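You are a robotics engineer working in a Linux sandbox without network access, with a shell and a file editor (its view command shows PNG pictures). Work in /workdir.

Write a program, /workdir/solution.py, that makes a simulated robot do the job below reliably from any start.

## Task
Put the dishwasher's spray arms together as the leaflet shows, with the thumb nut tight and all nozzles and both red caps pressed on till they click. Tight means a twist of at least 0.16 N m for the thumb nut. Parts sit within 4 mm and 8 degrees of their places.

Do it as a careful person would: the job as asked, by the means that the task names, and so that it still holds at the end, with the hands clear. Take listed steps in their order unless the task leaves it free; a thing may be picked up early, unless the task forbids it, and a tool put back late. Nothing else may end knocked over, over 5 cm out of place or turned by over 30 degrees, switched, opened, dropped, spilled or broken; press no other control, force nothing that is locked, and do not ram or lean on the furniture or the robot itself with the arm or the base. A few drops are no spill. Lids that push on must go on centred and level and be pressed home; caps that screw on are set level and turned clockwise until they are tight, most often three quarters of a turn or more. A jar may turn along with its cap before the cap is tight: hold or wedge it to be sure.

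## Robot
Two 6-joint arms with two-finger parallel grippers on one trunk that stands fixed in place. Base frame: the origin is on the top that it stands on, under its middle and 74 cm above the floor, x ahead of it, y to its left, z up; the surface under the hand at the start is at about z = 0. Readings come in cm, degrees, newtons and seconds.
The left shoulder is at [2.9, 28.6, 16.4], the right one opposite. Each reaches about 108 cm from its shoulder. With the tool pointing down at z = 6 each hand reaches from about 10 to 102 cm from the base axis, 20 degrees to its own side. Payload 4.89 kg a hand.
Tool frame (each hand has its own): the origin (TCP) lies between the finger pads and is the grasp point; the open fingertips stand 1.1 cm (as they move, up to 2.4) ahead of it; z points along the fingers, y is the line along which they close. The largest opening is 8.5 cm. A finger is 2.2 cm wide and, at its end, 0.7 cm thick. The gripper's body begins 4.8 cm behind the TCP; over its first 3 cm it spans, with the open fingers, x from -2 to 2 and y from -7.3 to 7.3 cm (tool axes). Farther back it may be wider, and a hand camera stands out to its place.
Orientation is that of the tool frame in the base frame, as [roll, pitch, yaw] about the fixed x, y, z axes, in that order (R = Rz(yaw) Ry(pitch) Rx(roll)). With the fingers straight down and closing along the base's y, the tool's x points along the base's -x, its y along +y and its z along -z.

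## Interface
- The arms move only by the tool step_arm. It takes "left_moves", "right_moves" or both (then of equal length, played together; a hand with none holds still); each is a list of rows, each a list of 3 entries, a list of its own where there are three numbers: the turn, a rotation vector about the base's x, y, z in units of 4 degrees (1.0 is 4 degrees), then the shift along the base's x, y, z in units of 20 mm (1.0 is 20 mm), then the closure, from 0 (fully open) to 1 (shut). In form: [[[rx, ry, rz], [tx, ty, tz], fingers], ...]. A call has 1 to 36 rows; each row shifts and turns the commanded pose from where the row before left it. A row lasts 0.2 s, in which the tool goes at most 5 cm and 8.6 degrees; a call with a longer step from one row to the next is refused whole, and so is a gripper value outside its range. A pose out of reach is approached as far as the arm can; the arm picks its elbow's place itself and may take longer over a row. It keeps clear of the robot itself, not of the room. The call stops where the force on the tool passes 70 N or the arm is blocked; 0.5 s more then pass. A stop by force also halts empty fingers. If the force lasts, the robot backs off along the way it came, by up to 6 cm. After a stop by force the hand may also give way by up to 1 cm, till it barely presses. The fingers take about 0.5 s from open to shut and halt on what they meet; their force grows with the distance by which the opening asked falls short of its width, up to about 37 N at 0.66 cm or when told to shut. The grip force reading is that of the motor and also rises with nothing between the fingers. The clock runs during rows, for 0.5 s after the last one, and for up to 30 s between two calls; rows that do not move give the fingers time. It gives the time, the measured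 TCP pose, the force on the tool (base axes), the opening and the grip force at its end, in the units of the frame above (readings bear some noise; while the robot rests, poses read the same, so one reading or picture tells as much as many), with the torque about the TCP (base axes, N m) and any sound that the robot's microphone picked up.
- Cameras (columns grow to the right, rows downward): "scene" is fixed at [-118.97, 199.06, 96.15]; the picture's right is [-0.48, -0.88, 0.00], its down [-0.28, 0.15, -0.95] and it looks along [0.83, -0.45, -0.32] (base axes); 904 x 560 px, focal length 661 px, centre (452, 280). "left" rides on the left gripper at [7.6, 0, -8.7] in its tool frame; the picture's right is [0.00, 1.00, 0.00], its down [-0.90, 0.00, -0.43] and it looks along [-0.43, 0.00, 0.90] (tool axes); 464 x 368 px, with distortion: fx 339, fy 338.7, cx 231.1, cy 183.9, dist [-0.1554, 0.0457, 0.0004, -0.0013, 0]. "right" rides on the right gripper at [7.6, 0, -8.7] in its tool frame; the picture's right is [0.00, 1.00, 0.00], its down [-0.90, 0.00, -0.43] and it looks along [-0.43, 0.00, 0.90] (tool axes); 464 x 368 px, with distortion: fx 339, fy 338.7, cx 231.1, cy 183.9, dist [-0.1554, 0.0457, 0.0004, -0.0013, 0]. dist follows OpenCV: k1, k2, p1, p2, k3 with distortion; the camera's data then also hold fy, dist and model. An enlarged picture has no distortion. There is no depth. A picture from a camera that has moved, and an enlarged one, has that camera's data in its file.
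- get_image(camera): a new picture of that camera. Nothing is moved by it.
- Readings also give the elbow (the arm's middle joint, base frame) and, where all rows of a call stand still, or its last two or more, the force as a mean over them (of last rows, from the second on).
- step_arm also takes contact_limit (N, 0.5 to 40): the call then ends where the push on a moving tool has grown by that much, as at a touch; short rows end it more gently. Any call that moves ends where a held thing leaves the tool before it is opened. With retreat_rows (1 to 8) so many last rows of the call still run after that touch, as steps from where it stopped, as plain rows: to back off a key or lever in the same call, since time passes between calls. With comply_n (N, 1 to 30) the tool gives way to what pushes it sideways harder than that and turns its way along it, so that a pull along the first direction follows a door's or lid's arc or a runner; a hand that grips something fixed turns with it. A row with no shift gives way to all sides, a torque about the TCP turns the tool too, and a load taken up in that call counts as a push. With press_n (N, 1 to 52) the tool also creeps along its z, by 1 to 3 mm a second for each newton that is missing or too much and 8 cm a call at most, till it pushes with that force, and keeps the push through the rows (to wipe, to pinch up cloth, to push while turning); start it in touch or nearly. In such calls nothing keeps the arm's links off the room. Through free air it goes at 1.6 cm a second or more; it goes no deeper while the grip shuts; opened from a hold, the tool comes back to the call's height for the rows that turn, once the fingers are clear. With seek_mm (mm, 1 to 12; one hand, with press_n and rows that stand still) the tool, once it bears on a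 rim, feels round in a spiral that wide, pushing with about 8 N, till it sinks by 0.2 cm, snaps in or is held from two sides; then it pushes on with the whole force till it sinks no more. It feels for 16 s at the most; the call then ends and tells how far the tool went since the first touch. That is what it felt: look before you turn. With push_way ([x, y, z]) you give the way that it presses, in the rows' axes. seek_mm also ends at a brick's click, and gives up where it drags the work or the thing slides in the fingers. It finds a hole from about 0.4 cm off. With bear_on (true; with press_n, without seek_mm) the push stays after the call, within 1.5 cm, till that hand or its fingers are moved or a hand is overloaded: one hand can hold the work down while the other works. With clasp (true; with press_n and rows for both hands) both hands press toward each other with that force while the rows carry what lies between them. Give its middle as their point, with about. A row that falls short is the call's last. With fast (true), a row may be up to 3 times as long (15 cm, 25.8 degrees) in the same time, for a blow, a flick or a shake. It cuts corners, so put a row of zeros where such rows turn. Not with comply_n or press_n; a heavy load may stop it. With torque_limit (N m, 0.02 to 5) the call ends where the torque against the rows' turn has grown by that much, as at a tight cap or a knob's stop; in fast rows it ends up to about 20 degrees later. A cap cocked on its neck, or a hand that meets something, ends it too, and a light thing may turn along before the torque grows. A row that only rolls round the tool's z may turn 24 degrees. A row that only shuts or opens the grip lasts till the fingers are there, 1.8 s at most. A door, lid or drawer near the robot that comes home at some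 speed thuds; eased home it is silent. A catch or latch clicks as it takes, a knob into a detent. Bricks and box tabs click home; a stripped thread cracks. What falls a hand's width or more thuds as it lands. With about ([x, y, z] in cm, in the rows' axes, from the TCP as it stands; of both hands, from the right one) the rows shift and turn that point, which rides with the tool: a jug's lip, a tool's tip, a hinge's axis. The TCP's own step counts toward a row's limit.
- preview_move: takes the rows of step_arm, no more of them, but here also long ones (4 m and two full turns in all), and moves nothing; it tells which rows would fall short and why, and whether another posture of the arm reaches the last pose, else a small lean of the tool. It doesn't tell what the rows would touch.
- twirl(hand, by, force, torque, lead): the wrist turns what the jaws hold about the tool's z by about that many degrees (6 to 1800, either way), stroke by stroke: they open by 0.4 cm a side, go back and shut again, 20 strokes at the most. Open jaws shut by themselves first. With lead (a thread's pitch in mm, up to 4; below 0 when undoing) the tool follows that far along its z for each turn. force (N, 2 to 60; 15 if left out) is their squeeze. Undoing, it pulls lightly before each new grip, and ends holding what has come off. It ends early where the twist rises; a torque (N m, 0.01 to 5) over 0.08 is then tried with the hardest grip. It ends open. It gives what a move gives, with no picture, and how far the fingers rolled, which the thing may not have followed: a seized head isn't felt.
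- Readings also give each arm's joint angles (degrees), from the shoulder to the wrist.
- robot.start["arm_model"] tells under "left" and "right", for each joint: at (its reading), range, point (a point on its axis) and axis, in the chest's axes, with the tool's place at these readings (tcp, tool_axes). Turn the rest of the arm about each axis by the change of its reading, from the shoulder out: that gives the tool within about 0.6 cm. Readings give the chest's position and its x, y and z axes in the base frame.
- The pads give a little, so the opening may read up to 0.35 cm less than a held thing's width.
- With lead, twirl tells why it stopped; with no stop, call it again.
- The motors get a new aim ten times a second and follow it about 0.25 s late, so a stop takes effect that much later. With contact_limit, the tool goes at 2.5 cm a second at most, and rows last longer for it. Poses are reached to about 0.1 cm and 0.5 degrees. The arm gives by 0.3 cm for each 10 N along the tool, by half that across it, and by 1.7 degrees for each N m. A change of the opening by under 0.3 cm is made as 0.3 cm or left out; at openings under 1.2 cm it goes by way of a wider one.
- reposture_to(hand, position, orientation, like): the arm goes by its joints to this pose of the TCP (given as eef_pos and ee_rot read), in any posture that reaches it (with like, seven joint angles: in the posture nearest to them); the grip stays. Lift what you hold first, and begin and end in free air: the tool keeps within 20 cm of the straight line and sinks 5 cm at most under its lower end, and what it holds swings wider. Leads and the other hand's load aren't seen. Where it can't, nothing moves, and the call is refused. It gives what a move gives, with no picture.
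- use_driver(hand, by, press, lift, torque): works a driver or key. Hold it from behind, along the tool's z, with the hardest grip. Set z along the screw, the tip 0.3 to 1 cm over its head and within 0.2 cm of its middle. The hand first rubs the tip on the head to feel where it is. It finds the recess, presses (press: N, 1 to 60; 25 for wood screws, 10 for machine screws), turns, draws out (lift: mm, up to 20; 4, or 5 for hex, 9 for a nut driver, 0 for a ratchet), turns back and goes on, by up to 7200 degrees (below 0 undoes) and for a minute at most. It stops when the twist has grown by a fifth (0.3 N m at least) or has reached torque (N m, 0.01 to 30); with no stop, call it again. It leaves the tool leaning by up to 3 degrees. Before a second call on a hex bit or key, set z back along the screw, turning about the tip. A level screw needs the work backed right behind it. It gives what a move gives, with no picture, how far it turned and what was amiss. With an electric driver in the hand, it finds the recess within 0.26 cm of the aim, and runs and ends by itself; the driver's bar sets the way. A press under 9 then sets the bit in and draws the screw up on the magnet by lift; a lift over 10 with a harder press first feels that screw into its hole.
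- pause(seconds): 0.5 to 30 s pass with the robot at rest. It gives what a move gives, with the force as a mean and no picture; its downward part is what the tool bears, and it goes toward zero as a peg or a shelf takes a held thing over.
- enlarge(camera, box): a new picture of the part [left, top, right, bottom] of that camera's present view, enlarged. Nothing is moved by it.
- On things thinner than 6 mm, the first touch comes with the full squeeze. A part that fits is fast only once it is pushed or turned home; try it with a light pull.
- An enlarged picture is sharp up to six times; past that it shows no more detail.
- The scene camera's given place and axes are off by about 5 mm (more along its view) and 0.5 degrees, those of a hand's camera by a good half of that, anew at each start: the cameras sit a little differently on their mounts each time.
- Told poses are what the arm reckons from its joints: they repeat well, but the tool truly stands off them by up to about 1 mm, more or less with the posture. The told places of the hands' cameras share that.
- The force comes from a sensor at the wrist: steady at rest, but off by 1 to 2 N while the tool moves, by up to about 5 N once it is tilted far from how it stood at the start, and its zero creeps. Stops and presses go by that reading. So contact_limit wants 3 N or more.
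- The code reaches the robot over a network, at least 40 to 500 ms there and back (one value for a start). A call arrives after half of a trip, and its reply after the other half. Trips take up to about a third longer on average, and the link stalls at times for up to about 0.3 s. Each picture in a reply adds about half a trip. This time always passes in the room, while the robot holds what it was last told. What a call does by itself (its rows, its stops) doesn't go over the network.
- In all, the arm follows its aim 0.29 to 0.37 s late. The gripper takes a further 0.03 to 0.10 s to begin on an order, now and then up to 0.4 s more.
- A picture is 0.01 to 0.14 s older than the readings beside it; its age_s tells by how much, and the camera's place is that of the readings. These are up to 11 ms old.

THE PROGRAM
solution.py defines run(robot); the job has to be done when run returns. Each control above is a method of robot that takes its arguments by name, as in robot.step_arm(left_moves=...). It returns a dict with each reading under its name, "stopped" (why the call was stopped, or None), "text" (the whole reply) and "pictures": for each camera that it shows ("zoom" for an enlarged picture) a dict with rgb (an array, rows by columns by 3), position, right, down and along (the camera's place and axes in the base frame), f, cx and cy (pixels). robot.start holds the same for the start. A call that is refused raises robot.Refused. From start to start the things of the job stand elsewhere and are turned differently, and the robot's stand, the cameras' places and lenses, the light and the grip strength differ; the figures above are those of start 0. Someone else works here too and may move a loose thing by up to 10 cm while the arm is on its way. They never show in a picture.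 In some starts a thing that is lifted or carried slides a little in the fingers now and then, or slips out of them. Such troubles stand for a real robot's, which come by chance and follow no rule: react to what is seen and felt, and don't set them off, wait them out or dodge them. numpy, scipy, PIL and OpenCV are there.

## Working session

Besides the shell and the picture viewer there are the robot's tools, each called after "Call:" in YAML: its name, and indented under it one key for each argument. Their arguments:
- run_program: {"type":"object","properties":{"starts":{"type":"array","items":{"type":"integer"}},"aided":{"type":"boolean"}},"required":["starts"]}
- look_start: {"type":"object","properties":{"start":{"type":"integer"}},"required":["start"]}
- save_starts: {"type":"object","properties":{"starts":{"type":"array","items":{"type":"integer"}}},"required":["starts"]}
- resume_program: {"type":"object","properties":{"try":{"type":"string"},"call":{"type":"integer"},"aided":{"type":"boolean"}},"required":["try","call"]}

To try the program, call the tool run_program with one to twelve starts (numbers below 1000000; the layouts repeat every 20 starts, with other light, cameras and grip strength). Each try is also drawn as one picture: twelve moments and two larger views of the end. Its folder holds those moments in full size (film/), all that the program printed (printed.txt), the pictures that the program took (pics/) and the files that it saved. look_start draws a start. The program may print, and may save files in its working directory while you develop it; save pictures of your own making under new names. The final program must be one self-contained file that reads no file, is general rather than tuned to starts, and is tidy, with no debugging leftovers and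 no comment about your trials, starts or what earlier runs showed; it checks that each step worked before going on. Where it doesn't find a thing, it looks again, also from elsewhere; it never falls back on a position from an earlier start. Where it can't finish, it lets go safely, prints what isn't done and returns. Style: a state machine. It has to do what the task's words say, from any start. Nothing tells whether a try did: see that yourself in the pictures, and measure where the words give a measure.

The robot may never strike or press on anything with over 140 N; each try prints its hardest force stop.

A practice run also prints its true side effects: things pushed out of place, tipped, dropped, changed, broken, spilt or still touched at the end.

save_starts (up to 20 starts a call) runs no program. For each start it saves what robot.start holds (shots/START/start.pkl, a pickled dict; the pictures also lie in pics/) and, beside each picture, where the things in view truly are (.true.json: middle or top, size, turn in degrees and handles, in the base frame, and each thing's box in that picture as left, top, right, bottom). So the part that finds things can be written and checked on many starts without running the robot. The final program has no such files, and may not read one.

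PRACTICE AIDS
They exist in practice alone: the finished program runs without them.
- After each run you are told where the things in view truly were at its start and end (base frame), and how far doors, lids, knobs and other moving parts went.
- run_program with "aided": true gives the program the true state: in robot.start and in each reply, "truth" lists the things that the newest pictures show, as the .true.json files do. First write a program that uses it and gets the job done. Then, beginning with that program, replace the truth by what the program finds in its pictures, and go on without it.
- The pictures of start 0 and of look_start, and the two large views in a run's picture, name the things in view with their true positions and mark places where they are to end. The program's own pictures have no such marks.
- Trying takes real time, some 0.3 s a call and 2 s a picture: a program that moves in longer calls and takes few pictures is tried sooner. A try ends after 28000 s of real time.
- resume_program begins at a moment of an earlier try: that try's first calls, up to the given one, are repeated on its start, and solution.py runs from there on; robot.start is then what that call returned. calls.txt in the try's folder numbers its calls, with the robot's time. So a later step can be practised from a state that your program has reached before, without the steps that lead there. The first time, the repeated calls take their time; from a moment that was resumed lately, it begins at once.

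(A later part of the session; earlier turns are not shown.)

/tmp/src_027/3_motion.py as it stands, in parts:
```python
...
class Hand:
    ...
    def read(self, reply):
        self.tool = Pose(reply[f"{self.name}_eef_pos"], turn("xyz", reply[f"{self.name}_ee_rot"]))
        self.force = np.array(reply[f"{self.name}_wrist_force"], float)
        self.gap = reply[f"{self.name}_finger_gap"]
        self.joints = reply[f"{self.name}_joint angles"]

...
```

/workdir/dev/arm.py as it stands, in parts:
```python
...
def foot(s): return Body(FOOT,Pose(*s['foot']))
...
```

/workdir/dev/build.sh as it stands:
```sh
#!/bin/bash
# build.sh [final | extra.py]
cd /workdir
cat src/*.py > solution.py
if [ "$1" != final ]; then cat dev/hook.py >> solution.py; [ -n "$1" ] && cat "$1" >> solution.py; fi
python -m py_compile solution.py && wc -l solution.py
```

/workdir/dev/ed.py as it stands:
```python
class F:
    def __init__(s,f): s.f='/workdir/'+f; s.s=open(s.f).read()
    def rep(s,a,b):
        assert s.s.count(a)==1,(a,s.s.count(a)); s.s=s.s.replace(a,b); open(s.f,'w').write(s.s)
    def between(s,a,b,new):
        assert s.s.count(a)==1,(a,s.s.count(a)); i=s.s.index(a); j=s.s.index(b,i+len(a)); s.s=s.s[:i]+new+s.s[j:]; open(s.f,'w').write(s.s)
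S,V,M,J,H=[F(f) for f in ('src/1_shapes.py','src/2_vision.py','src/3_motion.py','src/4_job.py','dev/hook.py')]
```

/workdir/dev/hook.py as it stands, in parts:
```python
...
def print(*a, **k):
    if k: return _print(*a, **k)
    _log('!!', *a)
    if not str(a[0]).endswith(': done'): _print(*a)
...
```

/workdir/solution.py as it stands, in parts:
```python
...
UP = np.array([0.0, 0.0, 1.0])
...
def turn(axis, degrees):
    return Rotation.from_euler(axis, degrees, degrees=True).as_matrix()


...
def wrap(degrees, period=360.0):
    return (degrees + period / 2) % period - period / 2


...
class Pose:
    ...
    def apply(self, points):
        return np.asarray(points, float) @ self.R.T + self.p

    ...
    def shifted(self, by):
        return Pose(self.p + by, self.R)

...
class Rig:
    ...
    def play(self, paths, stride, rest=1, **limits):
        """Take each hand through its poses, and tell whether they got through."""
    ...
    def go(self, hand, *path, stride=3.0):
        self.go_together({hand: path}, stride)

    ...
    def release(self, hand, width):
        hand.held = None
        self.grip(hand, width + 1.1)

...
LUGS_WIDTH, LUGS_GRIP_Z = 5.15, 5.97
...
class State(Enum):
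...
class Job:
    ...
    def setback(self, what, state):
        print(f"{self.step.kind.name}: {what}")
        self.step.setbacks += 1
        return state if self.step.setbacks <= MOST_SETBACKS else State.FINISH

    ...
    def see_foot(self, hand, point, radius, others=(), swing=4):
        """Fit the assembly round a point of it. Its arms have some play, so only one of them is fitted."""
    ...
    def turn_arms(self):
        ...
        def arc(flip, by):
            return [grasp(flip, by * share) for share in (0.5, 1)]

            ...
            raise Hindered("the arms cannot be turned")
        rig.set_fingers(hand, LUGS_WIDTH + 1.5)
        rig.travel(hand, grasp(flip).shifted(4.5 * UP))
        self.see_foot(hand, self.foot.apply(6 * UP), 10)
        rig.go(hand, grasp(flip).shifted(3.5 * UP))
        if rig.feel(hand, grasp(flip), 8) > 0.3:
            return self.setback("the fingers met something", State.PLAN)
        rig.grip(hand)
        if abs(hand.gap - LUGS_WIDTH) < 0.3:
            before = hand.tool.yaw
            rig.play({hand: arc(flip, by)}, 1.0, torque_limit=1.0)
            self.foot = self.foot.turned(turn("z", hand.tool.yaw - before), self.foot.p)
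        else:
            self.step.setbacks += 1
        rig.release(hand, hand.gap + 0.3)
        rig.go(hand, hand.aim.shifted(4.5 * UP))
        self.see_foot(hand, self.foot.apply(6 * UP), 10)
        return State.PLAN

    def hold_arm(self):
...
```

View /workdir/runs/027_start321/pics/562_right.png

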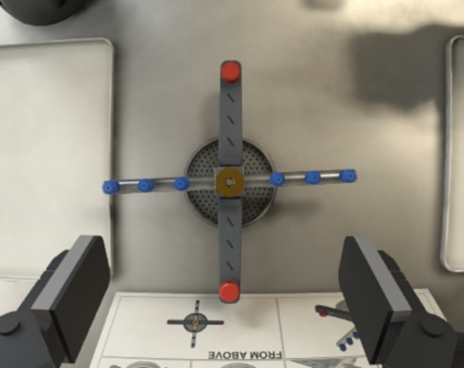

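```bash
cd /workdir; for s in 321 323; do grep -A3 -B8 -m1 -E 'askew|another push' runs/027_start$s/log.txt | cut -c1-210; echo; done; python - <<'P'
import glob,re
import numpy as np
mx=[]
for f in sorted(glob.glob('/workdir/runs/02[67]*/log.txt')):
    F=[np.linalg.norm([float(x) for x in m.split()]) for m in re.findall(r'F\[([-\d. ]+)\]',open(f).read())]
    mx.append(round(max(F)))
print(mx)
P
```

```text
  #321 623.1  r [ 36.81 -27.01  12.96] [98.3 -0.5 -0.1] F[0.8 0.  0.8] g2.64  
    fit [322] placed nozzle [ 36.37 -24.67   7.96] yaw -82.6 tilt 11.4 proud 0.46 m 0.88 
== STRAIGHTEN nozzle right call 322 t 623.1 cpu 23
  #323 625.2  r [ 36.3  -24.6   12.79] [98.3 -0.2 -0.1] F[0.2 0.  0.3] g3.00  
  #324 627.0  r [ 36.32 -24.58  10.86] [98.3 -0.3 -0.1] F[ 0.7 -0.1  0.4] g3.00 {'contact_limit': 6} 
  #325 628.1  r [ 36.35 -24.58  10.88] [98.2 -0.3 -0.1] F[1.9 0.2 0.9] g1.49  
  #326 629.5  r [ 36.42 -25.12  10.81] [ 97.8 -11.4   0. ] F[ 1.4 -2.2  1. ] g1.49  
  #327 630.7  r [ 36.42 -25.11  10.81] [ 97.8 -11.4   0. ] F[ 0.4 -0.1  0.7] g2.57  
!! nozzle: it sat askew
== CHECK nozzle right call 327 t 630.7 cpu 23
  #328 632.3  r [ 36.71 -26.99  12.98] [97.8 -0.1 -0. ] F[0.2 0.5 1.3] g2.57  
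    fit [329] placed nozzle [ 36.33 -24.57   7.89] yaw -82.6 tilt 1.2 proud 0.39 m 0.83 

  #326 661.9  l [20.29  7.08  8.23] [-84.    0.4   0.1] F[-3.2  5.7 22.8] g1.57 r [ 22.35 -12.42  11.85] [95.9  0.  -0.3] F[-1.5 -0.3 28.8] g0.00  
  #327 663.0  l [20.29  7.1   8.25] [-84.1   0.3   0.2] F[-2.8  5.8 23.4] g1.57 r [ 22.32 -12.44  11.84] [95.9  0.  -0.4] F[-1.1 -0.7 31.3] g0.00  
  #328 664.1  l [20.31  7.08  8.18] [-84.1   0.2   0.3] F[-1.7  6.  23.6] g1.57 r [ 22.23 -12.49  11.47] [96.   0.  -0.4] F[-0.6 -0.1 27.6] g0.00  ['heard: snap']
  #329 665.6  l [20.22  7.1   8.21] [-83.8   0.1   0.1] F[0.8 1.1 1.2] g1.57 r [ 22.07 -12.6   11.58] [96.   0.3  0.1] F[-0.2  0.4  0.1] g0.00  
  #330 666.9  r [ 22.07 -12.61  12.54] [96.   0.3  0.1] F[-0.4  1.  -0.5] g0.00  
  #331 668.2  r [ 22.07 -12.62  12.53] [96.  -0.2 -0. ] F[-0.4  0.8 -0.4] g3.00  
  #332 669.5  l [20.22  7.1   8.2 ] [-83.8   0.1   0.1] F[0.2 0.8 0.5] g2.24  
  #333 670.8  l [20.22  7.1   8.21] [-83.8   0.1   0.1] F[0.  1.1 0.6] g1.51  
!! nozzle: it needed another push
== CHECK nozzle right call 333 t 670.8 cpu 23
  #334 672.3  r [ 22.49 -14.86  12.95] [95.5 -0.2 -0. ] F[-0.1  0.7  0.3] g3.00  
    fit [335] placed nozzle [ 22.27 -12.28   7.34] yaw -84.1 tilt 0.6 proud -0.16 m 0.85 

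[30, 31, 34, 36, 32, 36, 32, 29, 33, 32, 32, 32, 34, 33, 31, 31, 32, 31, 32, 31, 32, 34, 39, 32]
```

```bash
cd /workdir; cat > /tmp/e7.py <<'E'
exec(open('/workdir/dev/ed.py').read())
J.rep("""        if abs(hand.gap - LUGS_WIDTH) < 0.3:
            before = hand.tool.yaw
            rig.play({hand: arc(flip, by)}, 1.0, torque_limit=1.0)
            self.foot = self.foot.turned(turn("z", hand.tool.yaw - before), self.foot.p)
        else:
            self.step.setbacks += 1
        rig.release(hand, hand.gap + 0.3)
        rig.go(hand, hand.aim.shifted(4.5 * UP))
        self.see_foot(hand, self.foot.apply(6 * UP), 10)
        return State.PLAN
""","""        before = hand.tool.yaw
        if abs(hand.gap - LUGS_WIDTH) < 0.3:
            rig.play({hand: arc(flip, by)}, 1.0, torque_limit=1.0)
        turned = wrap(hand.tool.yaw - before)
        self.foot = self.foot.turned(turn("z", turned), self.foot.p)
        rig.release(hand, max(hand.gap, LUGS_WIDTH) + 0.3)
        rig.go(hand, hand.aim.shifted(4.5 * UP))
        self.see_foot(hand, self.foot.apply(6 * UP), 10)
        return State.PLAN if abs(turned) > 6 else self.setback("the arms did not turn", State.PLAN)
""")
E
python /tmp/e7.py; dev/build.sh final; awk 'length>120' solution.py; python - <<'P'
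import ast,re,collections
src=open('/workdir/solution.py').read(); t=ast.parse(src)
words=collections.Counter(re.findall(r'[A-Za-z_]\w*',re.sub(r'""".*?"""','',src,flags=re.S)))
defs=set()
for n in ast.walk(t):
    if isinstance(n,(ast.FunctionDef,ast.ClassDef)): defs.add(n.name)
    elif isinstance(n,ast.Name) and isinstance(n.ctx,ast.Store): defs.add(n.id)
    elif isinstance(n,ast.Attribute) and isinstance(n.ctx,ast.Store): defs.add(n.attr)
    elif isinstance(n,ast.alias): defs.add((n.asname or n.name).split('.')[0])
print('once:',[d for d in defs if words[d]<2])
for f in ast.walk(t):
    if isinstance(f,ast.FunctionDef):
        st={n.id for n in ast.walk(f) if isinstance(n,ast.Name) and isinstance(n.ctx,ast.Store)}|{a.arg for a in f.args.args}
        ld={n.id for n in ast.walk(f) if isinstance(n,ast.Name) and isinstance(n.ctx,ast.Load)}
        if st-ld-{'_','self'}: print(f.name,st-ld-{'_','self'})
P
grep -n -i -E 'open\(|truth|pickle|debug|trial|start [0-9]|sleep' solution.py; rm -rf /tmp/src_028; cp -r src /tmp/src_028
```

```text
1717 solution.py
once: ['check', '__matmul__', 'inspect', 'thread_on', 'find_foot', 'straighten', 'press_on', 'let_go', 'lay_down', 'finish', 'tighten', 'pick', 'hold_arm', 'find_part', 'push_home', 'plan', 'turn_arms', 'survey']
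edges {'eye'}
holds {'margin'}
edges {'eye'}
straighten {'across'}
```

Call:
run_program:
  starts: [4104,4105,4106,4107,4108,4109,4110,4116,4111,4112,4119,4103]

```text
start 4104: the program ran to its end; ended at 782 s after 465 calls; force stops 0; side effects: none; picture: runs/028_start4104/film.png
truly, at the start (base frame, cm): filter screen middle [40.3, 40.3, 1.1], turned -93.0 degrees; bearing ring middle [29.4, 43.3, 0.9], turned -93.0 degrees; wash arm middle [32.7, 28.7, 1.7], turned -3.0 degrees; rinse arm middle [32.5, -26.5, 1.7], turned -90.0 degrees; thumb nut middle [42.5, -38.0, 1.2], turned 0.0 degrees; flushing cap middle [22.4, 44.2, 1.1], turned -3.0 degrees; wash arm leaflet middle [59.5, 0.0, 13.3], turned -90.0 degrees; right wash arm tray middle [32.5, -34.5, 0.7], turned -90.0 degrees; left wash arm tray middle [33.1, 36.1, 0.7], turned -93.0 degrees
truly, at the end (base frame, cm): spindle foot middle [25.2, 8.1, 4.6], turned 120.0 degrees; filter screen middle [25.1, 8.1, 1.9], turned -91.0 degrees; bearing ring middle [25.2, 8.1, 3.5], turned -98.0 degrees; wash arm middle [25.1, 8.1, 5.3], turned 180.0 degrees; rinse arm middle [25.1, 8.2, 7.1], turned -178.0 degrees; thumb nut middle [25.2, 8.1, 8.3], turned 9.0 degrees; rinse nozzle middle [25.4, -0.6, 8.4], turned -44.0 degrees; rinse nozzle middle [25.5, -4.4, 8.4], turned -44.0 degrees; rinse nozzle middle [24.7, 20.8, 8.4], turned 136.0 degrees; rinse nozzle middle [25.3, 3.2, 8.4], turned -43.0 degrees; rinse nozzle middle [24.9, 13.2, 8.4], turned -88.0 degrees; rinse nozzle middle [24.8, 17.0, 8.4], turned -89.0 degrees; flushing cap middle [37.3, 8.0, 6.5], turned -49.0 degrees; flushing cap middle [12.9, 8.1, 6.5], turned 131.0 degrees; left wash arm tray middle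 [33.1, 36.1, 0.7], turned -93.0 degrees; wash arm leaflet middle [59.5, 0.0, 13.3], turned -90.0 degrees
filter screen: done
bearing ring: done
wash arm: done
rinse arm: done
thumb nut: done
red cap: done
red cap: done
nozzle: done
nozzle: done
nozzle: done
nozzle: done
nozzle: done
nozzle: done
The spray arms are together.

start 4105: the program ran to its end; ended at 817 s after 463 calls; force stops 0; side effects: none; picture: runs/028_start4105/film.png
truly, at the start (base frame, cm): spindle foot middle [28.1, -4.8, 4.6], turned 101.0 degrees; filter screen middle [47.9, 39.2, 1.1], turned -78.0 degrees; bearing ring middle [36.6, 39.4, 0.9], turned -78.0 degrees; wash arm middle [43.5, 26.0, 1.7], turned 12.0 degrees; rinse arm middle [37.5, -31.5, 1.7], turned -90.0 degrees; thumb nut middle [47.5, -43.0, 1.2], turned 0.0 degrees; flushing cap middle [29.7, 38.5, 1.1], turned 12.0 degrees; flushing cap middle [31.1, 31.6, 1.1], turned 12.0 degrees; wash arm leaflet middle [64.5, -5.0, 13.3], turned -90.0 degrees; right wash arm tray middle [37.5, -39.5, 0.7], turned -90.0 degrees; left wash arm tray middle [42.0, 33.3, 0.7], turned -78.0 degrees
truly, at the end (base frame, cm): spindle foot middle [28.2, -5.0, 4.6], turned 96.0 degrees; filter screen middle [28.2, -5.0, 1.9], turned -85.0 degrees; bearing ring middle [28.3, -5.0, 3.5], turned -89.0 degrees; wash arm middle [28.2, -5.0, 5.3], turned 180.0 degrees; rinse arm middle [28.2, -5.1, 7.1], turned -177.0 degrees; thumb nut middle [28.2, -5.0, 8.3], turned 4.0 degrees; rinse nozzle middle [28.6, -13.8, 8.4], turned -42.0 degrees; rinse nozzle middle [28.8, -17.6, 8.4], turned -43.0 degrees; rinse nozzle middle [27.6, 7.5, 8.4], turned -87.0 degrees; rinse nozzle middle [28.5, -10.0, 8.4],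 turned 93.0 degrees; rinse nozzle middle [28.0, -0.1, 8.4], turned -87.0 degrees; rinse nozzle middle [27.8, 3.7, 8.4], turned -87.0 degrees; flushing cap middle [16.0, -4.9, 6.5], turned 147.0 degrees; flushing cap middle [40.4, -5.0, 6.5], turned -168.0 degrees; left wash arm tray middle [42.0, 33.4, 0.7], turned -78.0 degrees; wash arm leaflet middle [64.5, -5.0, 13.3], turned -90.0 degrees
filter screen: done
bearing ring: done
wash arm: done
rinse arm: done
thumb nut: done
red cap: done
red cap: done
nozzle: done
nozzle: done
nozzle: done
nozzle: done
nozzle: done
nozzle: done
The spray arms are together.

start 4106: the program ran to its end; ended at 801 s after 483 calls; force stops 0; side effects: none; picture: runs/028_start4106/film.png
truly, at the start (base frame, cm): spindle foot middle [29.9, 0.7, 4.6], turned 5.0 degrees; filter screen middle [46.4, 40.4, 1.1], turned -93.0 degrees; wash arm middle [38.7, 28.8, 1.7], turned -3.0 degrees; rinse arm middle [37.5, -26.5, 1.7], turned -90.0 degrees; thumb nut middle [47.5, -38.0, 1.2], turned 0.0 degrees; wash arm leaflet middle [64.5, 0.0, 13.3], turned -90.0 degrees; right wash arm tray middle [37.5, -34.5, 0.7], turned -90.0 degrees; left wash arm tray middle [39.1, 36.2, 0.7], turned -93.0 degrees
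truly, at the end (base frame, cm): spindle foot middle [29.8, 0.6, 4.6], turned 1.0 degrees; filter screen middle [29.8, 0.6, 1.9], turned -94.0 degrees; bearing ring middle [29.9, 0.6, 3.5], turned -105.0 degrees; wash arm middle [29.7, 0.6, 5.3], turned -179.0 degrees; rinse arm middle [29.7, 0.5, 7.1], turned -177.0 degrees; thumb nut middle [29.8, 0.6, 8.3], turned 5.0 degrees; rinse nozzle middle [30.2, -8.3, 8.4], turned -42.0 degrees; rinse nozzle middle [30.4, -12.1, 8.4], turned -42.0 degrees; rinse nozzle middle [29.0, 13.1, 8.4], turned -87.0 degrees; rinse nozzle middle [30.0, -4.5, 8.4], turned 93.0 degrees; rinse nozzle middle [29.4, 5.5, 8.4], turned -86.0 degrees; rinse nozzle middle [29.2, 9.3, 8.4], turned -87.0 degrees; flushing cap middle [41.9, 0.8, 6.5], turned -48.0 degrees; flushing cap middle [17.5, 0.3, 6.5], turned 132.0 degrees; left wash arm tray middle [39.1, 36.2, 0.7], turned -93.0 degrees; wash arm leaflet middle [64.5, 0.0, 13.3], turned -90.0 degrees
filter screen: done
bearing ring: done
wash arm: done
rinse arm: done
thumb nut: done
red cap: done
red cap: done
nozzle: it needed another push
nozzle: done
nozzle: done
nozzle: done
nozzle: done
nozzle: done
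nozzle: done
The spray arms are together.

start 4107: the program ran to its end; ended at 805 s after 504 calls; force stops 0; side effects: none; picture: runs/028_start4107/film.png
truly, at the start (base frame, cm): spindle foot middle [36.7, 2.0, 4.6], turned 40.0 degrees; filter screen middle [47.1, 36.4, 1.1], turned -92.0 degrees; bearing ring middle [36.2, 39.3, 0.9], turned -92.0 degrees; wash arm middle [39.6, 24.7, 1.7], turned -2.0 degrees; rinse arm middle [37.5, -31.5, 1.7], turned -90.0 degrees; thumb nut middle [47.5, -43.0, 1.2], turned 0.0 degrees; flushing cap middle [29.2, 40.1, 1.1], turned -2.0 degrees; flushing cap middle [29.0, 33.1, 1.1], turned -2.0 degrees; wash arm leaflet middle [64.5, -5.0, 13.3], turned -90.0 degrees; right wash arm tray middle [37.5, -39.5, 0.7], turned -90.0 degrees; left wash arm tray middle [39.9, 32.2, 0.7], turned -92.0 degrees
truly, at the end (base frame, cm): spindle foot middle [36.7, 1.9, 4.6], turned 40.0 degrees; filter screen middle [36.7, 1.9, 1.9], turned -91.0 degrees; bearing ring middle [36.8, 1.9, 3.5], turned -96.0 degrees; wash arm middle [36.7, 1.8, 5.3], turned 180.0 degrees; rinse arm middle [36.7, 2.0, 7.1], turned -178.0 degrees; thumb nut middle [36.7, 1.9, 8.3], turned 11.0 degrees; rinse nozzle middle [37.0, -10.6, 8.4], turned -44.0 degrees; rinse nozzle middle [36.9, -6.8, 8.4], turned -43.0 degrees; rinse nozzle middle [36.8, -3.0, 8.4], turned 92.0 degrees; rinse nozzle middle [36.3, 14.6, 8.4], turned -88.0 degrees; rinse nozzle middle [36.4, 10.8, 8.4], turned -88.0 degrees; rinse nozzle middle [36.5, 7.0, 8.4], turned -88.0 degrees; flushing cap middle [48.9, 1.8, 6.5], turned -71.0 degrees; flushing cap middle [24.5, 1.9, 6.5], turned 132.0 degrees; left wash arm tray middle [39.9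, 32.2, 0.7], turned -92.0 degrees; wash arm leaflet middle [64.5, -5.0, 13.3], turned -90.0 degrees
filter screen: done
bearing ring: done
wash arm: done
rinse arm: done
thumb nut: done
red cap: done
red cap: done
nozzle: done
nozzle: it needed another push
nozzle: done
nozzle: done
nozzle: done
nozzle: done
nozzle: done
The spray arms are together.

start 4108: the program ran to its end; ended at 1062 s after 493 calls; force stops 0; side effects: none; picture: runs/028_start4108/film.png
truly, at the start (base frame, cm): spindle foot middle [26.8, -12.8, 4.6], turned -155.0 degrees; wash arm middle [37.9, 24.6, 1.7], turned -4.0 degrees; rinse arm middle [37.5, -31.5, 1.7], turned -90.0 degrees; wash arm leaflet middle [64.5, -5.0, 13.3], turned -90.0 degrees; right wash arm tray middle [37.5, -39.5, 0.7], turned -90.0 degrees; left wash arm tray middle [38.4, 32.0, 0.7], turned -94.0 degrees
truly, at the end (base frame, cm): spindle foot middle [26.9, -13.0, 4.6], turned -155.0 degrees; filter screen middle [26.9, -13.1, 1.9], turned -92.0 degrees; bearing ring middle [26.9, -13.0, 3.5], turned -101.0 degrees; wash arm middle [26.8, -13.0, 5.3], turned 180.0 degrees; rinse arm middle [26.8, -13.1, 7.1], turned -178.0 degrees; thumb nut middle [26.9, -13.0, 8.3], turned 4.0 degrees; rinse nozzle middle [27.2, -25.7, 8.5], turned -43.0 degrees; rinse nozzle middle [27.0, -21.9, 8.4], turned 92.0 degrees; rinse nozzle middle [26.9, -18.1, 8.4], turned 92.0 degrees; rinse nozzle middle [26.4, -0.5, 8.4], turned -88.0 degrees; rinse nozzle middle [26.6, -4.3, 8.4], turned -88.0 degrees; rinse nozzle middle [26.7, -8.1, 8.4], turned -87.0 degrees; flushing cap middle [39.0, -13.1, 6.5], turned -50.0 degrees; flushing cap middle [14.6, -13.0, 6.5], turned 130.0 degrees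; left wash arm tray middle [38.4, 32.0, 0.7], turned -94.0 degrees; wash arm leaflet middle [64.5, -5.0, 13.3], turned -90.0 degrees
filter screen: done
bearing ring: done
wash arm: done
rinse arm: it did not go down the spindle
rinse arm: done
thumb nut: done
red cap: done
red cap: done
nozzle: done
nozzle: done
nozzle: done
nozzle: done
nozzle: it is not where it was
nozzle: done
nozzle: done
The spray arms are together.

start 4109: the program ran to its end; ended at 1002 s after 494 calls; force stops 0; side effects: none; picture: runs/028_start4109/film.png
truly, at the start (base frame, cm): spindle foot middle [26.9, 2.1, 4.6], turned 11.0 degrees; filter screen middle [46.7, 39.0, 1.1], turned -86.0 degrees; wash arm middle [40.6, 26.5, 1.7], turned 4.0 degrees; rinse arm middle [37.5, -31.5, 1.7], turned -90.0 degrees; thumb nut middle [47.5, -43.0, 1.2], turned 0.0 degrees; wash arm leaflet middle [62.9, -3.6, 13.3], turned -89.0 degrees; left wash arm tray middle [40.0, 34.0, 0.7], turned -86.0 degrees; right wash arm tray middle [37.5, -39.5, 0.7], turned -90.0 degrees
truly, at the end (base frame, cm): spindle foot middle [26.8, 2.1, 4.6], turned 12.0 degrees; filter screen middle [26.8, 2.2, 1.9], turned -88.0 degrees; bearing ring middle [26.9, 2.1, 3.5], turned -113.0 degrees; wash arm middle [26.8, 2.1, 5.3], turned -179.0 degrees; rinse arm middle [26.8, 2.1, 7.1], turned -177.0 degrees; thumb nut middle [26.8, 2.1, 8.3], turned 10.0 degrees; rinse nozzle middle [27.2, -6.7, 8.4], turned -42.0 degrees; rinse nozzle middle [27.4, -10.5, 8.4], turned -42.0 degrees; rinse nozzle middle [26.2, 14.7, 8.4], turned -87.0 degrees; rinse nozzle middle [27.0, -2.9, 8.5], turned 93.0 degrees; rinse nozzle middle [26.5, 7.1, 8.4], turned -87.0 degrees; rinse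 nozzle middle [26.3, 10.9, 8.4], turned -87.0 degrees; flushing cap middle [14.6, 1.8, 6.5], turned 140.0 degrees; flushing cap middle [39.0, 2.3, 6.5], turned -39.0 degrees; left wash arm tray middle [40.0, 34.0, 0.7], turned -86.0 degrees; wash arm leaflet middle [62.9, -3.6, 13.3], turned -89.0 degrees
filter screen: done
bearing ring: done
wash arm: done
rinse arm: done
thumb nut: done
red cap: done
red cap: done
nozzle: done
nozzle: it needed another push
nozzle: done
nozzle: done
nozzle: done
nozzle: done
nozzle: done
The spray arms are together.

start 4110: the program ran to its end; ended at 932 s after 470 calls; force stops 0; side effects: none; picture: runs/028_start4110/film.png
truly, at the start (base frame, cm): spindle foot middle [30.0, -2.0, 4.6], turned -31.0 degrees; filter screen middle [49.7, 37.5, 1.1], turned -90.0 degrees; wash arm middle [42.8, 25.4, 1.7], turned 0.0 degrees; rinse arm middle [37.5, -31.5, 1.7], turned -90.0 degrees; thumb nut middle [47.5, -43.0, 1.2], turned 0.0 degrees; wash arm leaflet middle [64.5, -5.0, 13.3], turned -90.0 degrees; left wash arm tray middle [42.7, 32.9, 0.7], turned -90.0 degrees; right wash arm tray middle [37.5, -39.5, 0.7], turned -90.0 degrees
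truly, at the end (base frame, cm): spindle foot middle [29.9, -2.1, 4.6], turned -33.0 degrees; filter screen middle [30.0, -2.2, 1.9], turned -91.0 degrees; bearing ring middle [30.0, -2.1, 3.5], turned -98.0 degrees; wash arm middle [29.9, -2.1, 5.3], turned -179.0 degrees; rinse arm middle [29.9, -2.2, 7.1], turned -177.0 degrees; thumb nut middle [29.9, -2.1, 8.3], turned 10.0 degrees; rinse nozzle middle [30.5, -14.8, 8.4], turned -42.0 degrees; rinse nozzle middle [30.3, -11.0, 8.4], turned -41.0 degrees; rinse nozzle middle [30.1, -7.2, 8.4], turned 93.0 degrees; rinse nozzle middle [29.3, 10.4, 8.4], turned -87.0 degrees; rinse nozzle middle [29.5, 6.6, 8.4], turned -87.0 degrees; rinse nozzle middle [29.6, 2.8, 8.4], turned -87.0 degrees; flushing cap middle [17.7, -2.3, 6.5], turned 24.0 degrees; flushing cap middle [42.1, -2.0, 6.5], turned -179.0 degrees; left wash arm tray middle [42.7, 32.9, 0.7], turned -90.0 degrees; wash arm leaflet middle [64.5, -5.0, 13.3], turned -90.0 degrees
filter screen: done
bearing ring: done
wash arm: done
rinse arm: done
thumb nut: done
red cap: done
red cap: done
nozzle: done
nozzle: done
nozzle: done
nozzle: done
nozzle: done
nozzle: done
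The spray arms are together.

start 4116: the program ran to its end; ended at 917 s after 488 calls; force stops 0; side effects: none; picture: runs/028_start4116/film.png
truly, at the start (base frame, cm): spindle foot middle [28.7, 5.0, 4.6], turned 88.0 degrees; filter screen middle [44.1, 34.1, 1.1], turned -90.0 degrees; bearing ring middle [33.1, 36.7, 0.9], turned -90.0 degrees; wash arm middle [37.0, 22.2, 1.7], turned 0.0 degrees; rinse arm middle [37.5, -31.5, 1.7], turned -90.0 degrees; flushing cap middle [26.1, 37.2, 1.1], turned 0.0 degrees; flushing cap middle [26.1, 30.2, 1.1], turned 0.0 degrees; wash arm leaflet middle [64.5, -5.0, 13.3], turned -90.0 degrees; left wash arm tray middle [37.1, 29.7, 0.7], turned -90.0 degrees; right wash arm tray middle [37.5, -39.5, 0.7], turned -90.0 degrees
truly, at the end (base frame, cm): spindle foot middle [28.6, 5.0, 4.6], turned 89.0 degrees; filter screen middle [28.7, 4.9, 1.9], turned -90.0 degrees; bearing ring middle [28.7, 5.0, 3.5], turned -100.0 degrees; wash arm middle [28.6, 5.0, 5.3], turned 179.0 degrees; rinse arm middle [28.6, 4.9, 7.1], turned -178.0 degrees; thumb nut middle [28.6, 5.0, 8.3], turned 11.0 degrees; rinse nozzle middle [29.0, -7.6, 8.4], turned -43.0 degrees; rinse nozzle middle [28.9, -3.9, 8.4], turned -43.0 degrees; rinse nozzle middle [28.7, -0.1, 8.4], turned 92.0 degrees; rinse nozzle middle [28.2, 17.5, 8.4], turned -87.0 degrees; rinse nozzle middle [28.3, 13.7, 8.4], turned -88.0 degrees; rinse nozzle middle [28.4, 9.9, 8.4], turned -88.0 degrees; flushing cap middle [40.8, 4.8, 6.5], turned -46.0 degrees; flushing cap middle [16.4, 5.1, 6.5], turned 135.0 degrees; left wash arm tray middle [37.1, 29.7, 0.7], turned -90.0 degrees; wash arm leaflet middle [64.5, -5.0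, 13.3], turned -90.0 degrees
filter screen: it slipped out of the fingers
filter screen: done
bearing ring: done
wash arm: done
rinse arm: done
thumb nut: done
red cap: done
red cap: done
nozzle: done
nozzle: done
nozzle: done
nozzle: done
nozzle: done
nozzle: done
The spray arms are together.

start 4111: the program ran to its end; ended at 814 s after 469 calls; force stops 0; side effects: none; picture: runs/028_start4111/film.png
truly, at the start (base frame, cm): spindle foot middle [36.3, -13.3, 4.6], turned -104.0 degrees; filter screen middle [49.5, 32.6, 1.1], turned -90.0 degrees; bearing ring middle [38.5, 35.1, 0.9], turned -90.0 degrees; wash arm middle [42.6, 20.6, 1.7], turned 0.0 degrees; rinse arm middle [37.5, -36.5, 1.7], turned -90.0 degrees; thumb nut middle [47.5, -48.0, 1.2], turned 0.0 degrees; rinse nozzle middle [33.2, -44.0, 1.3], turned 0.0 degrees; rinse nozzle middle [33.2, -51.5, 1.3], turned 0.0 degrees; rinse nozzle middle [39.4, -44.0, 1.3], turned 0.0 degrees; rinse nozzle middle [39.4, -51.5, 1.3], turned 0.0 degrees; flushing cap middle [31.5, 35.5, 1.1], turned 0.0 degrees; wash arm leaflet middle [64.5, -10.0, 13.3], turned -90.0 degrees; right wash arm tray middle [37.5, -44.5, 0.7], turned -90.0 degrees; left wash arm tray middle [42.5, 28.1, 0.7], turned -90.0 degrees
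truly, at the end (base frame, cm): spindle foot middle [36.2, -13.4, 4.6], turned -104.0 degrees; filter screen middle [36.2, -13.5, 1.9], turned -90.0 degrees; bearing ring middle [36.3, -13.5, 3.5], turned -96.0 degrees; wash arm middle [36.2, -13.5, 5.3], turned -179.0 degrees; rinse arm middle [36.2, -13.4, 7.1], turned -176.0 degrees; thumb nut middle [36.2, -13.4, 8.3], turned 10.0 degrees; rinse nozzle middle [36.7, -22.2, 8.4], turned -41.0 degrees; rinse nozzle middle [37.0, -26.0, 8.4], turned -41.0 degrees; rinse nozzle middle [35.4, -0.9, 8.4], turned -87.0 degrees; rinse nozzle middle [36.5, -18.4, 8.4], turned 94.0 degrees; rinse nozzle middle [35.9, -8.5, 8.4], turned -86.0 degrees; rinse nozzle middle [35.7, -4.7, 8.4], turned -87.0 degrees; flushing cap middle [24.0, -13.8, 6.5], turned 1.0 degrees; flushing cap middle [48.4, -13.2, 6.5], turned -178.0 degrees; left wash arm tray middle [42.5, 28.1, 0.7], turned -90.0 degrees; wash arm leaflet middle [64.5, -10.0, 13.3], turned -90.0 degrees
filter screen: done
bearing ring: done
wash arm: done
rinse arm: done
thumb nut: done
red cap: done
red cap: done
nozzle: done
nozzle: done
nozzle: done
nozzle: done
nozzle: done
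nozzle: done
The spray arms are together.

start 4112: the program ran to its end; ended at 845 s after 466 calls; force stops 0; side effects: none; picture: runs/028_start4112/film.png
truly, at the start (base frame, cm): spindle foot middle [37.3, -12.3, 4.6], turned 63.0 degrees; filter screen middle [46.3, 31.5, 1.1], turned -88.0 degrees; wash arm middle [39.7, 19.3, 1.7], turned 2.0 degrees; rinse arm middle [37.5, -36.5, 1.7], turned -90.0 degrees; wash arm leaflet middle [64.5, -10.0, 13.3], turned -90.0 degrees; red staff t-shirt middle [18.8, -73.7, 4.4], its own corners (two of the hem, then the upper outer ends) [[17.9, -64.3, 0.5], [20.7, -74.7, 0.2], [5.8, -65.6, 1.2], [24.7, -66.7, 0.1]], the middle of its top edge [15.5, -84.8, 0.5], 12% lying open; left wash arm tray middle [39.4, 26.8, 0.7], turned -88.0 degrees
truly, at the end (base frame, cm): spindle foot middle [37.2, -12.4, 4.6], turned 63.0 degrees; filter screen middle [37.1, -12.3, 1.9], turned -90.0 degrees; bearing ring middle [37.2, -12.3, 3.5], turned -96.0 degrees; wash arm middle [37.1, -12.3, 5.3], turned -179.0 degrees; rinse arm middle [37.1, -12.3, 7.1], turned -177.0 degrees; thumb nut middle [37.2, -12.4, 8.3], turned 10.0 degrees; rinse nozzle middle [37.7, -24.9, 8.4], turned -41.0 degrees; rinse nozzle middle [37.5, -21.1, 8.4], turned -42.0 degrees; rinse nozzle middle [37.3, -17.3, 8.4], turned 93.0 degrees; rinse nozzle middle [36.5, 0.2, 8.4], turned -87.0 degrees; rinse nozzle middle [36.7, -3.5, 8.4], turned -87.0 degrees; rinse nozzle middle [36.8, -7.3, 8.4], turned -87.0 degrees; flushing cap middle [24.9, -12.5, 6.5], turned 137.0 degrees; flushing cap middle [49.3, -12.1, 6.5], turned -178.0 degrees; left wash arm tray middle [39.4, 26.8, 0.7], turned -88.0 degrees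; wash arm leaflet middle [64.5, -10.0, 13.3], turned -90.0 degrees
filter screen: done
bearing ring: done
wash arm: done
rinse arm: done
thumb nut: done
red cap: done
red cap: done
nozzle: done
nozzle: done
nozzle: done
nozzle: done
nozzle: done
nozzle: done
The spray arms are together.

start 4119: the program ran to its end; ended at 990 s after 488 calls; force stops 0; side effects: none; picture: runs/028_start4119/film.png
truly, at the start (base frame, cm): spindle foot middle [20.9, 1.7, 4.6], turned 170.0 degrees; filter screen middle [40.6, 36.0, 1.1], turned -97.0 degrees; bearing ring middle [30.0, 39.8, 0.9], turned -97.0 degrees; wash arm middle [32.1, 24.9, 1.7], turned -7.0 degrees; rinse arm middle [32.5, -31.5, 1.7], turned -90.0 degrees; thumb nut middle [42.5, -43.0, 1.2], turned 0.0 degrees; rinse nozzle middle [22.0, -39.0, 1.3], turned 0.0 degrees; rinse nozzle middle [22.0, -46.5, 1.3], turned 0.0 degrees; rinse nozzle middle [28.2, -39.0, 1.3], turned 0.0 degrees; rinse nozzle middle [28.2, -46.5, 1.3], turned 0.0 degrees; rinse nozzle middle [34.4, -39.0, 1.3], turned 0.0 degrees; rinse nozzle middle [34.4, -46.5, 1.3], turned 0.0 degrees; flushing cap middle [23.1, 41.2, 1.1], turned -7.0 degrees; flushing cap middle [22.2, 34.2, 1.1], turned -7.0 degrees; wash arm leaflet middle [59.5, -5.0, 13.3], turned -90.0 degrees; left wash arm tray middle [33.1, 32.4, 0.7], turned -97.0 degrees
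truly, at the end (base frame, cm): spindle foot middle [21.0, 1.6, 4.6], turned 170.0 degrees; filter screen middle [21.0, 1.5, 1.9], turned -96.0 degrees; bearing ring middle [21.0, 1.6, 3.5], turned -102.0 degrees; wash arm middle [20.9, 1.6, 5.3], turned -180.0 degrees; rinse arm middle [20.9, 1.5, 7.1], turned -178.0 degrees; thumb nut middle [21.0, 1.6, 8.3], turned 10.0 degrees; rinse nozzle middle [21.3, -7.3, 8.4], turned -42.0 degrees; rinse nozzle middle [21.5, -11.1, 8.4], turned -43.0 degrees; rinse nozzle middle [20.4, 14.1, 8.4], turned -88.0 degrees; rinse nozzle middle [21.1, -3.5, 8.4], turned -43.0 degrees; rinse nozzle middle [20.7, 6.5, 8.4], turned -87.0 degrees; rinse nozzle middle [20.6, 10.3, 8.4], turned -88.0 degrees; flushing cap middle [33.1, 1.7, 6.5], turned -53.0 degrees; flushing cap middle [8.7, 1.6, 6.5], turned 127.0 degrees; left wash arm tray middle [33.1, 32.4, 0.7], turned -97.0 degrees; wash arm leaflet middle [59.5, -5.0, 13.3], turned -90.0 degrees
filter screen: done
bearing ring: done
wash arm: done
rinse arm: done
thumb nut: done
red cap: done
red cap: done
nozzle: done
nozzle: done
nozzle: it is not where it was
nozzle: done
nozzle: done
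nozzle: done
nozzle: done
The spray arms are together.

start 4103: the program ran to its end; ended at 902 s after 492 calls; force stops 0; side effects: none; picture: runs/028_start4103/film.png
truly, at the start (base frame, cm): spindle foot middle [21.5, -3.4, 4.6], turned -20.0 degrees; filter screen middle [40.7, 32.4, 1.1], turned -92.0 degrees; bearing ring middle [29.8, 35.3, 0.9], turned -92.0 degrees; wash arm middle [33.3, 20.7, 1.7], turned -2.0 degrees; rinse arm middle [32.5, -36.5, 1.7], turned -90.0 degrees; thumb nut middle [42.5, -48.0, 1.2], turned 0.0 degrees; flushing cap middle [22.9, 36.1, 1.1], turned -2.0 degrees; flushing cap middle [22.6, 29.1, 1.1], turned -2.0 degrees; wash arm leaflet middle [57.9, -8.6, 13.3], turned -92.0 degrees; red staff t-shirt middle [13.8, -73.7, 4.4], its own corners (two of the hem, then the upper outer ends) [[12.9, -64.3, 0.5], [15.7, -74.7, 0.2], [0.8, -65.6, 1.2], [19.7, -66.7, 0.1]], the middle of its top edge [10.5, -84.8, 0.5], 12% lying open
truly, at the end (base frame, cm): spindle foot middle [21.5, -3.5, 4.6], turned -20.0 degrees; filter screen middle [21.5, -3.4, 1.9], turned -89.0 degrees; wash arm middle [21.4, -3.5, 5.3], turned -179.0 degrees; rinse arm middle [21.4, -3.5, 7.1], turned -177.0 degrees; thumb nut middle [21.5, -3.5, 8.3], turned -31.0 degrees; rinse nozzle middle [21.9, -12.3, 8.4], turned -42.0 degrees; rinse nozzle middle [22.2, -16.1, 8.4], turned -42.0 degrees; rinse nozzle middle [20.6, 9.1, 8.4], turned 138.0 degrees; rinse nozzle middle [21.7, -8.5, 8.4], turned -41.0 degrees; rinse nozzle middle [21.1, 1.5, 8.4], turned -86.0 degrees; rinse nozzle middle [20.9, 5.3, 8.4], turned -86.0 degrees; flushing cap middle [33.6, -3.2, 6.5], turned 180.0 degrees; flushing cap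 middle [9.2, -3.8, 6.5], turned 121.0 degrees; left wash arm tray middle [33.6, 28.2, 0.7], turned -92.0 degrees; wash arm leaflet middle [57.9, -8.6, 13.3], turned -92.0 degrees
filter screen: it slipped out of the fingers
filter screen: done
bearing ring: done
wash arm: done
rinse arm: done
thumb nut: done
red cap: it is not where it was
red cap: done
red cap: done
nozzle: done
nozzle: done
nozzle: done
nozzle: done
nozzle: done
nozzle: done
The spray arms are together.
```

```bash
cd /workdir; python - <<'P'
import glob,cv2,numpy as np
ims=[]
for r in sorted(glob.glob('runs/028_*')):
    f=sorted(glob.glob(r+'/pics/*.png'),key=lambda f:int(f.split('/')[-1].split('_')[0]))[-1]
    im=cv2.imread(f)[30:330,72:392].copy(); cv2.putText(im,r[-4:],(4,18),0,0.6,(0,0,0),2); ims.append(im)
cv2.imwrite('/tmp/ends.png',np.vstack([np.hstack(ims[i:i+4]) for i in (0,4,8)]))
P
cat src/*.py | cmp - solution.py && echo same; grep -h -i -E 'force|Not done' runs/028*/printed.txt | sort | uniq -c; grep -l -E 'slipped' runs/02[67]*/printed.txt runs/028*/printed.txt
```

```text
same
runs/026_start208/printed.txt
runs/027_start311/printed.txt
runs/027_start312/printed.txt
runs/028_start4103/printed.txt
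runs/028_start4116/printed.txt
```

View /tmp/ends.png

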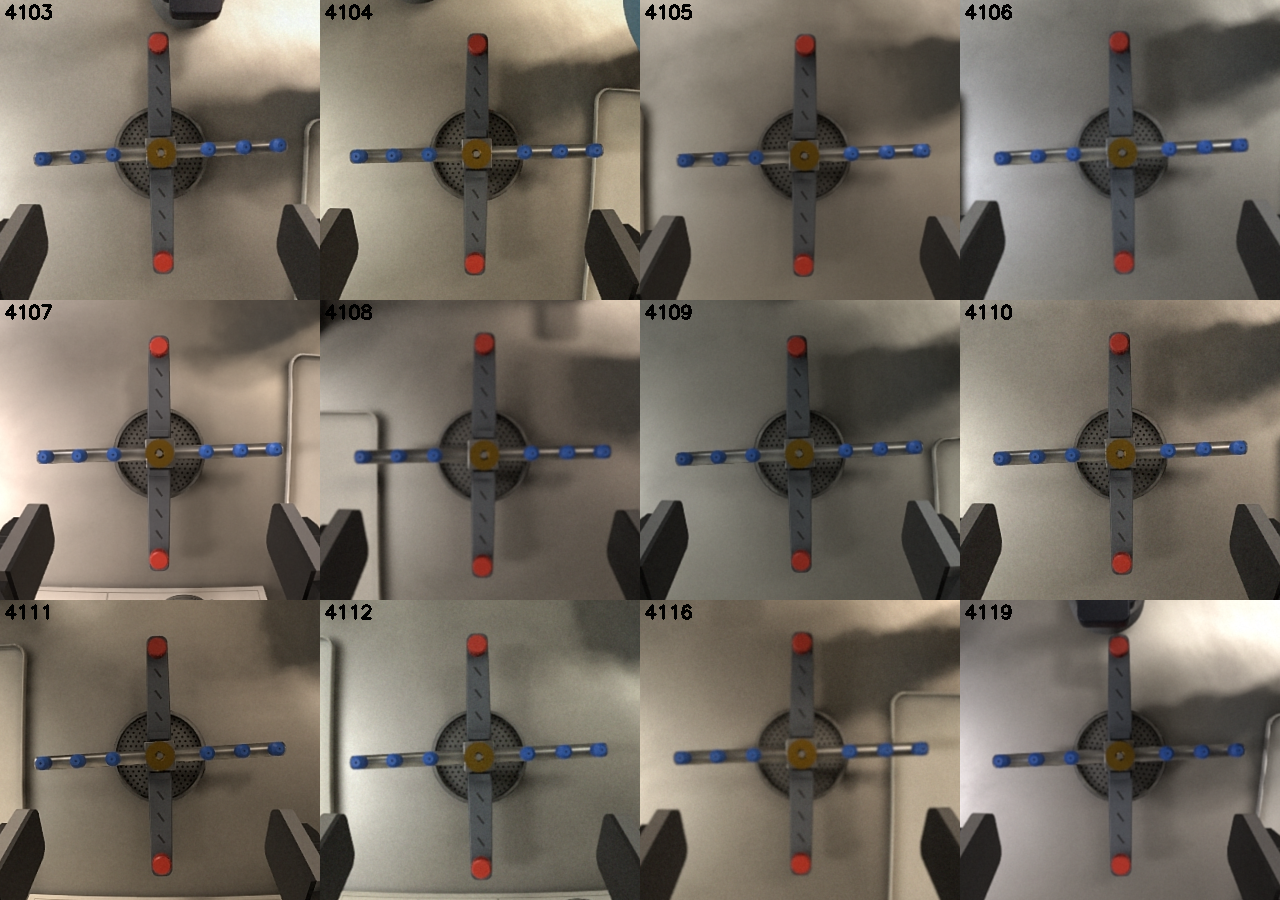

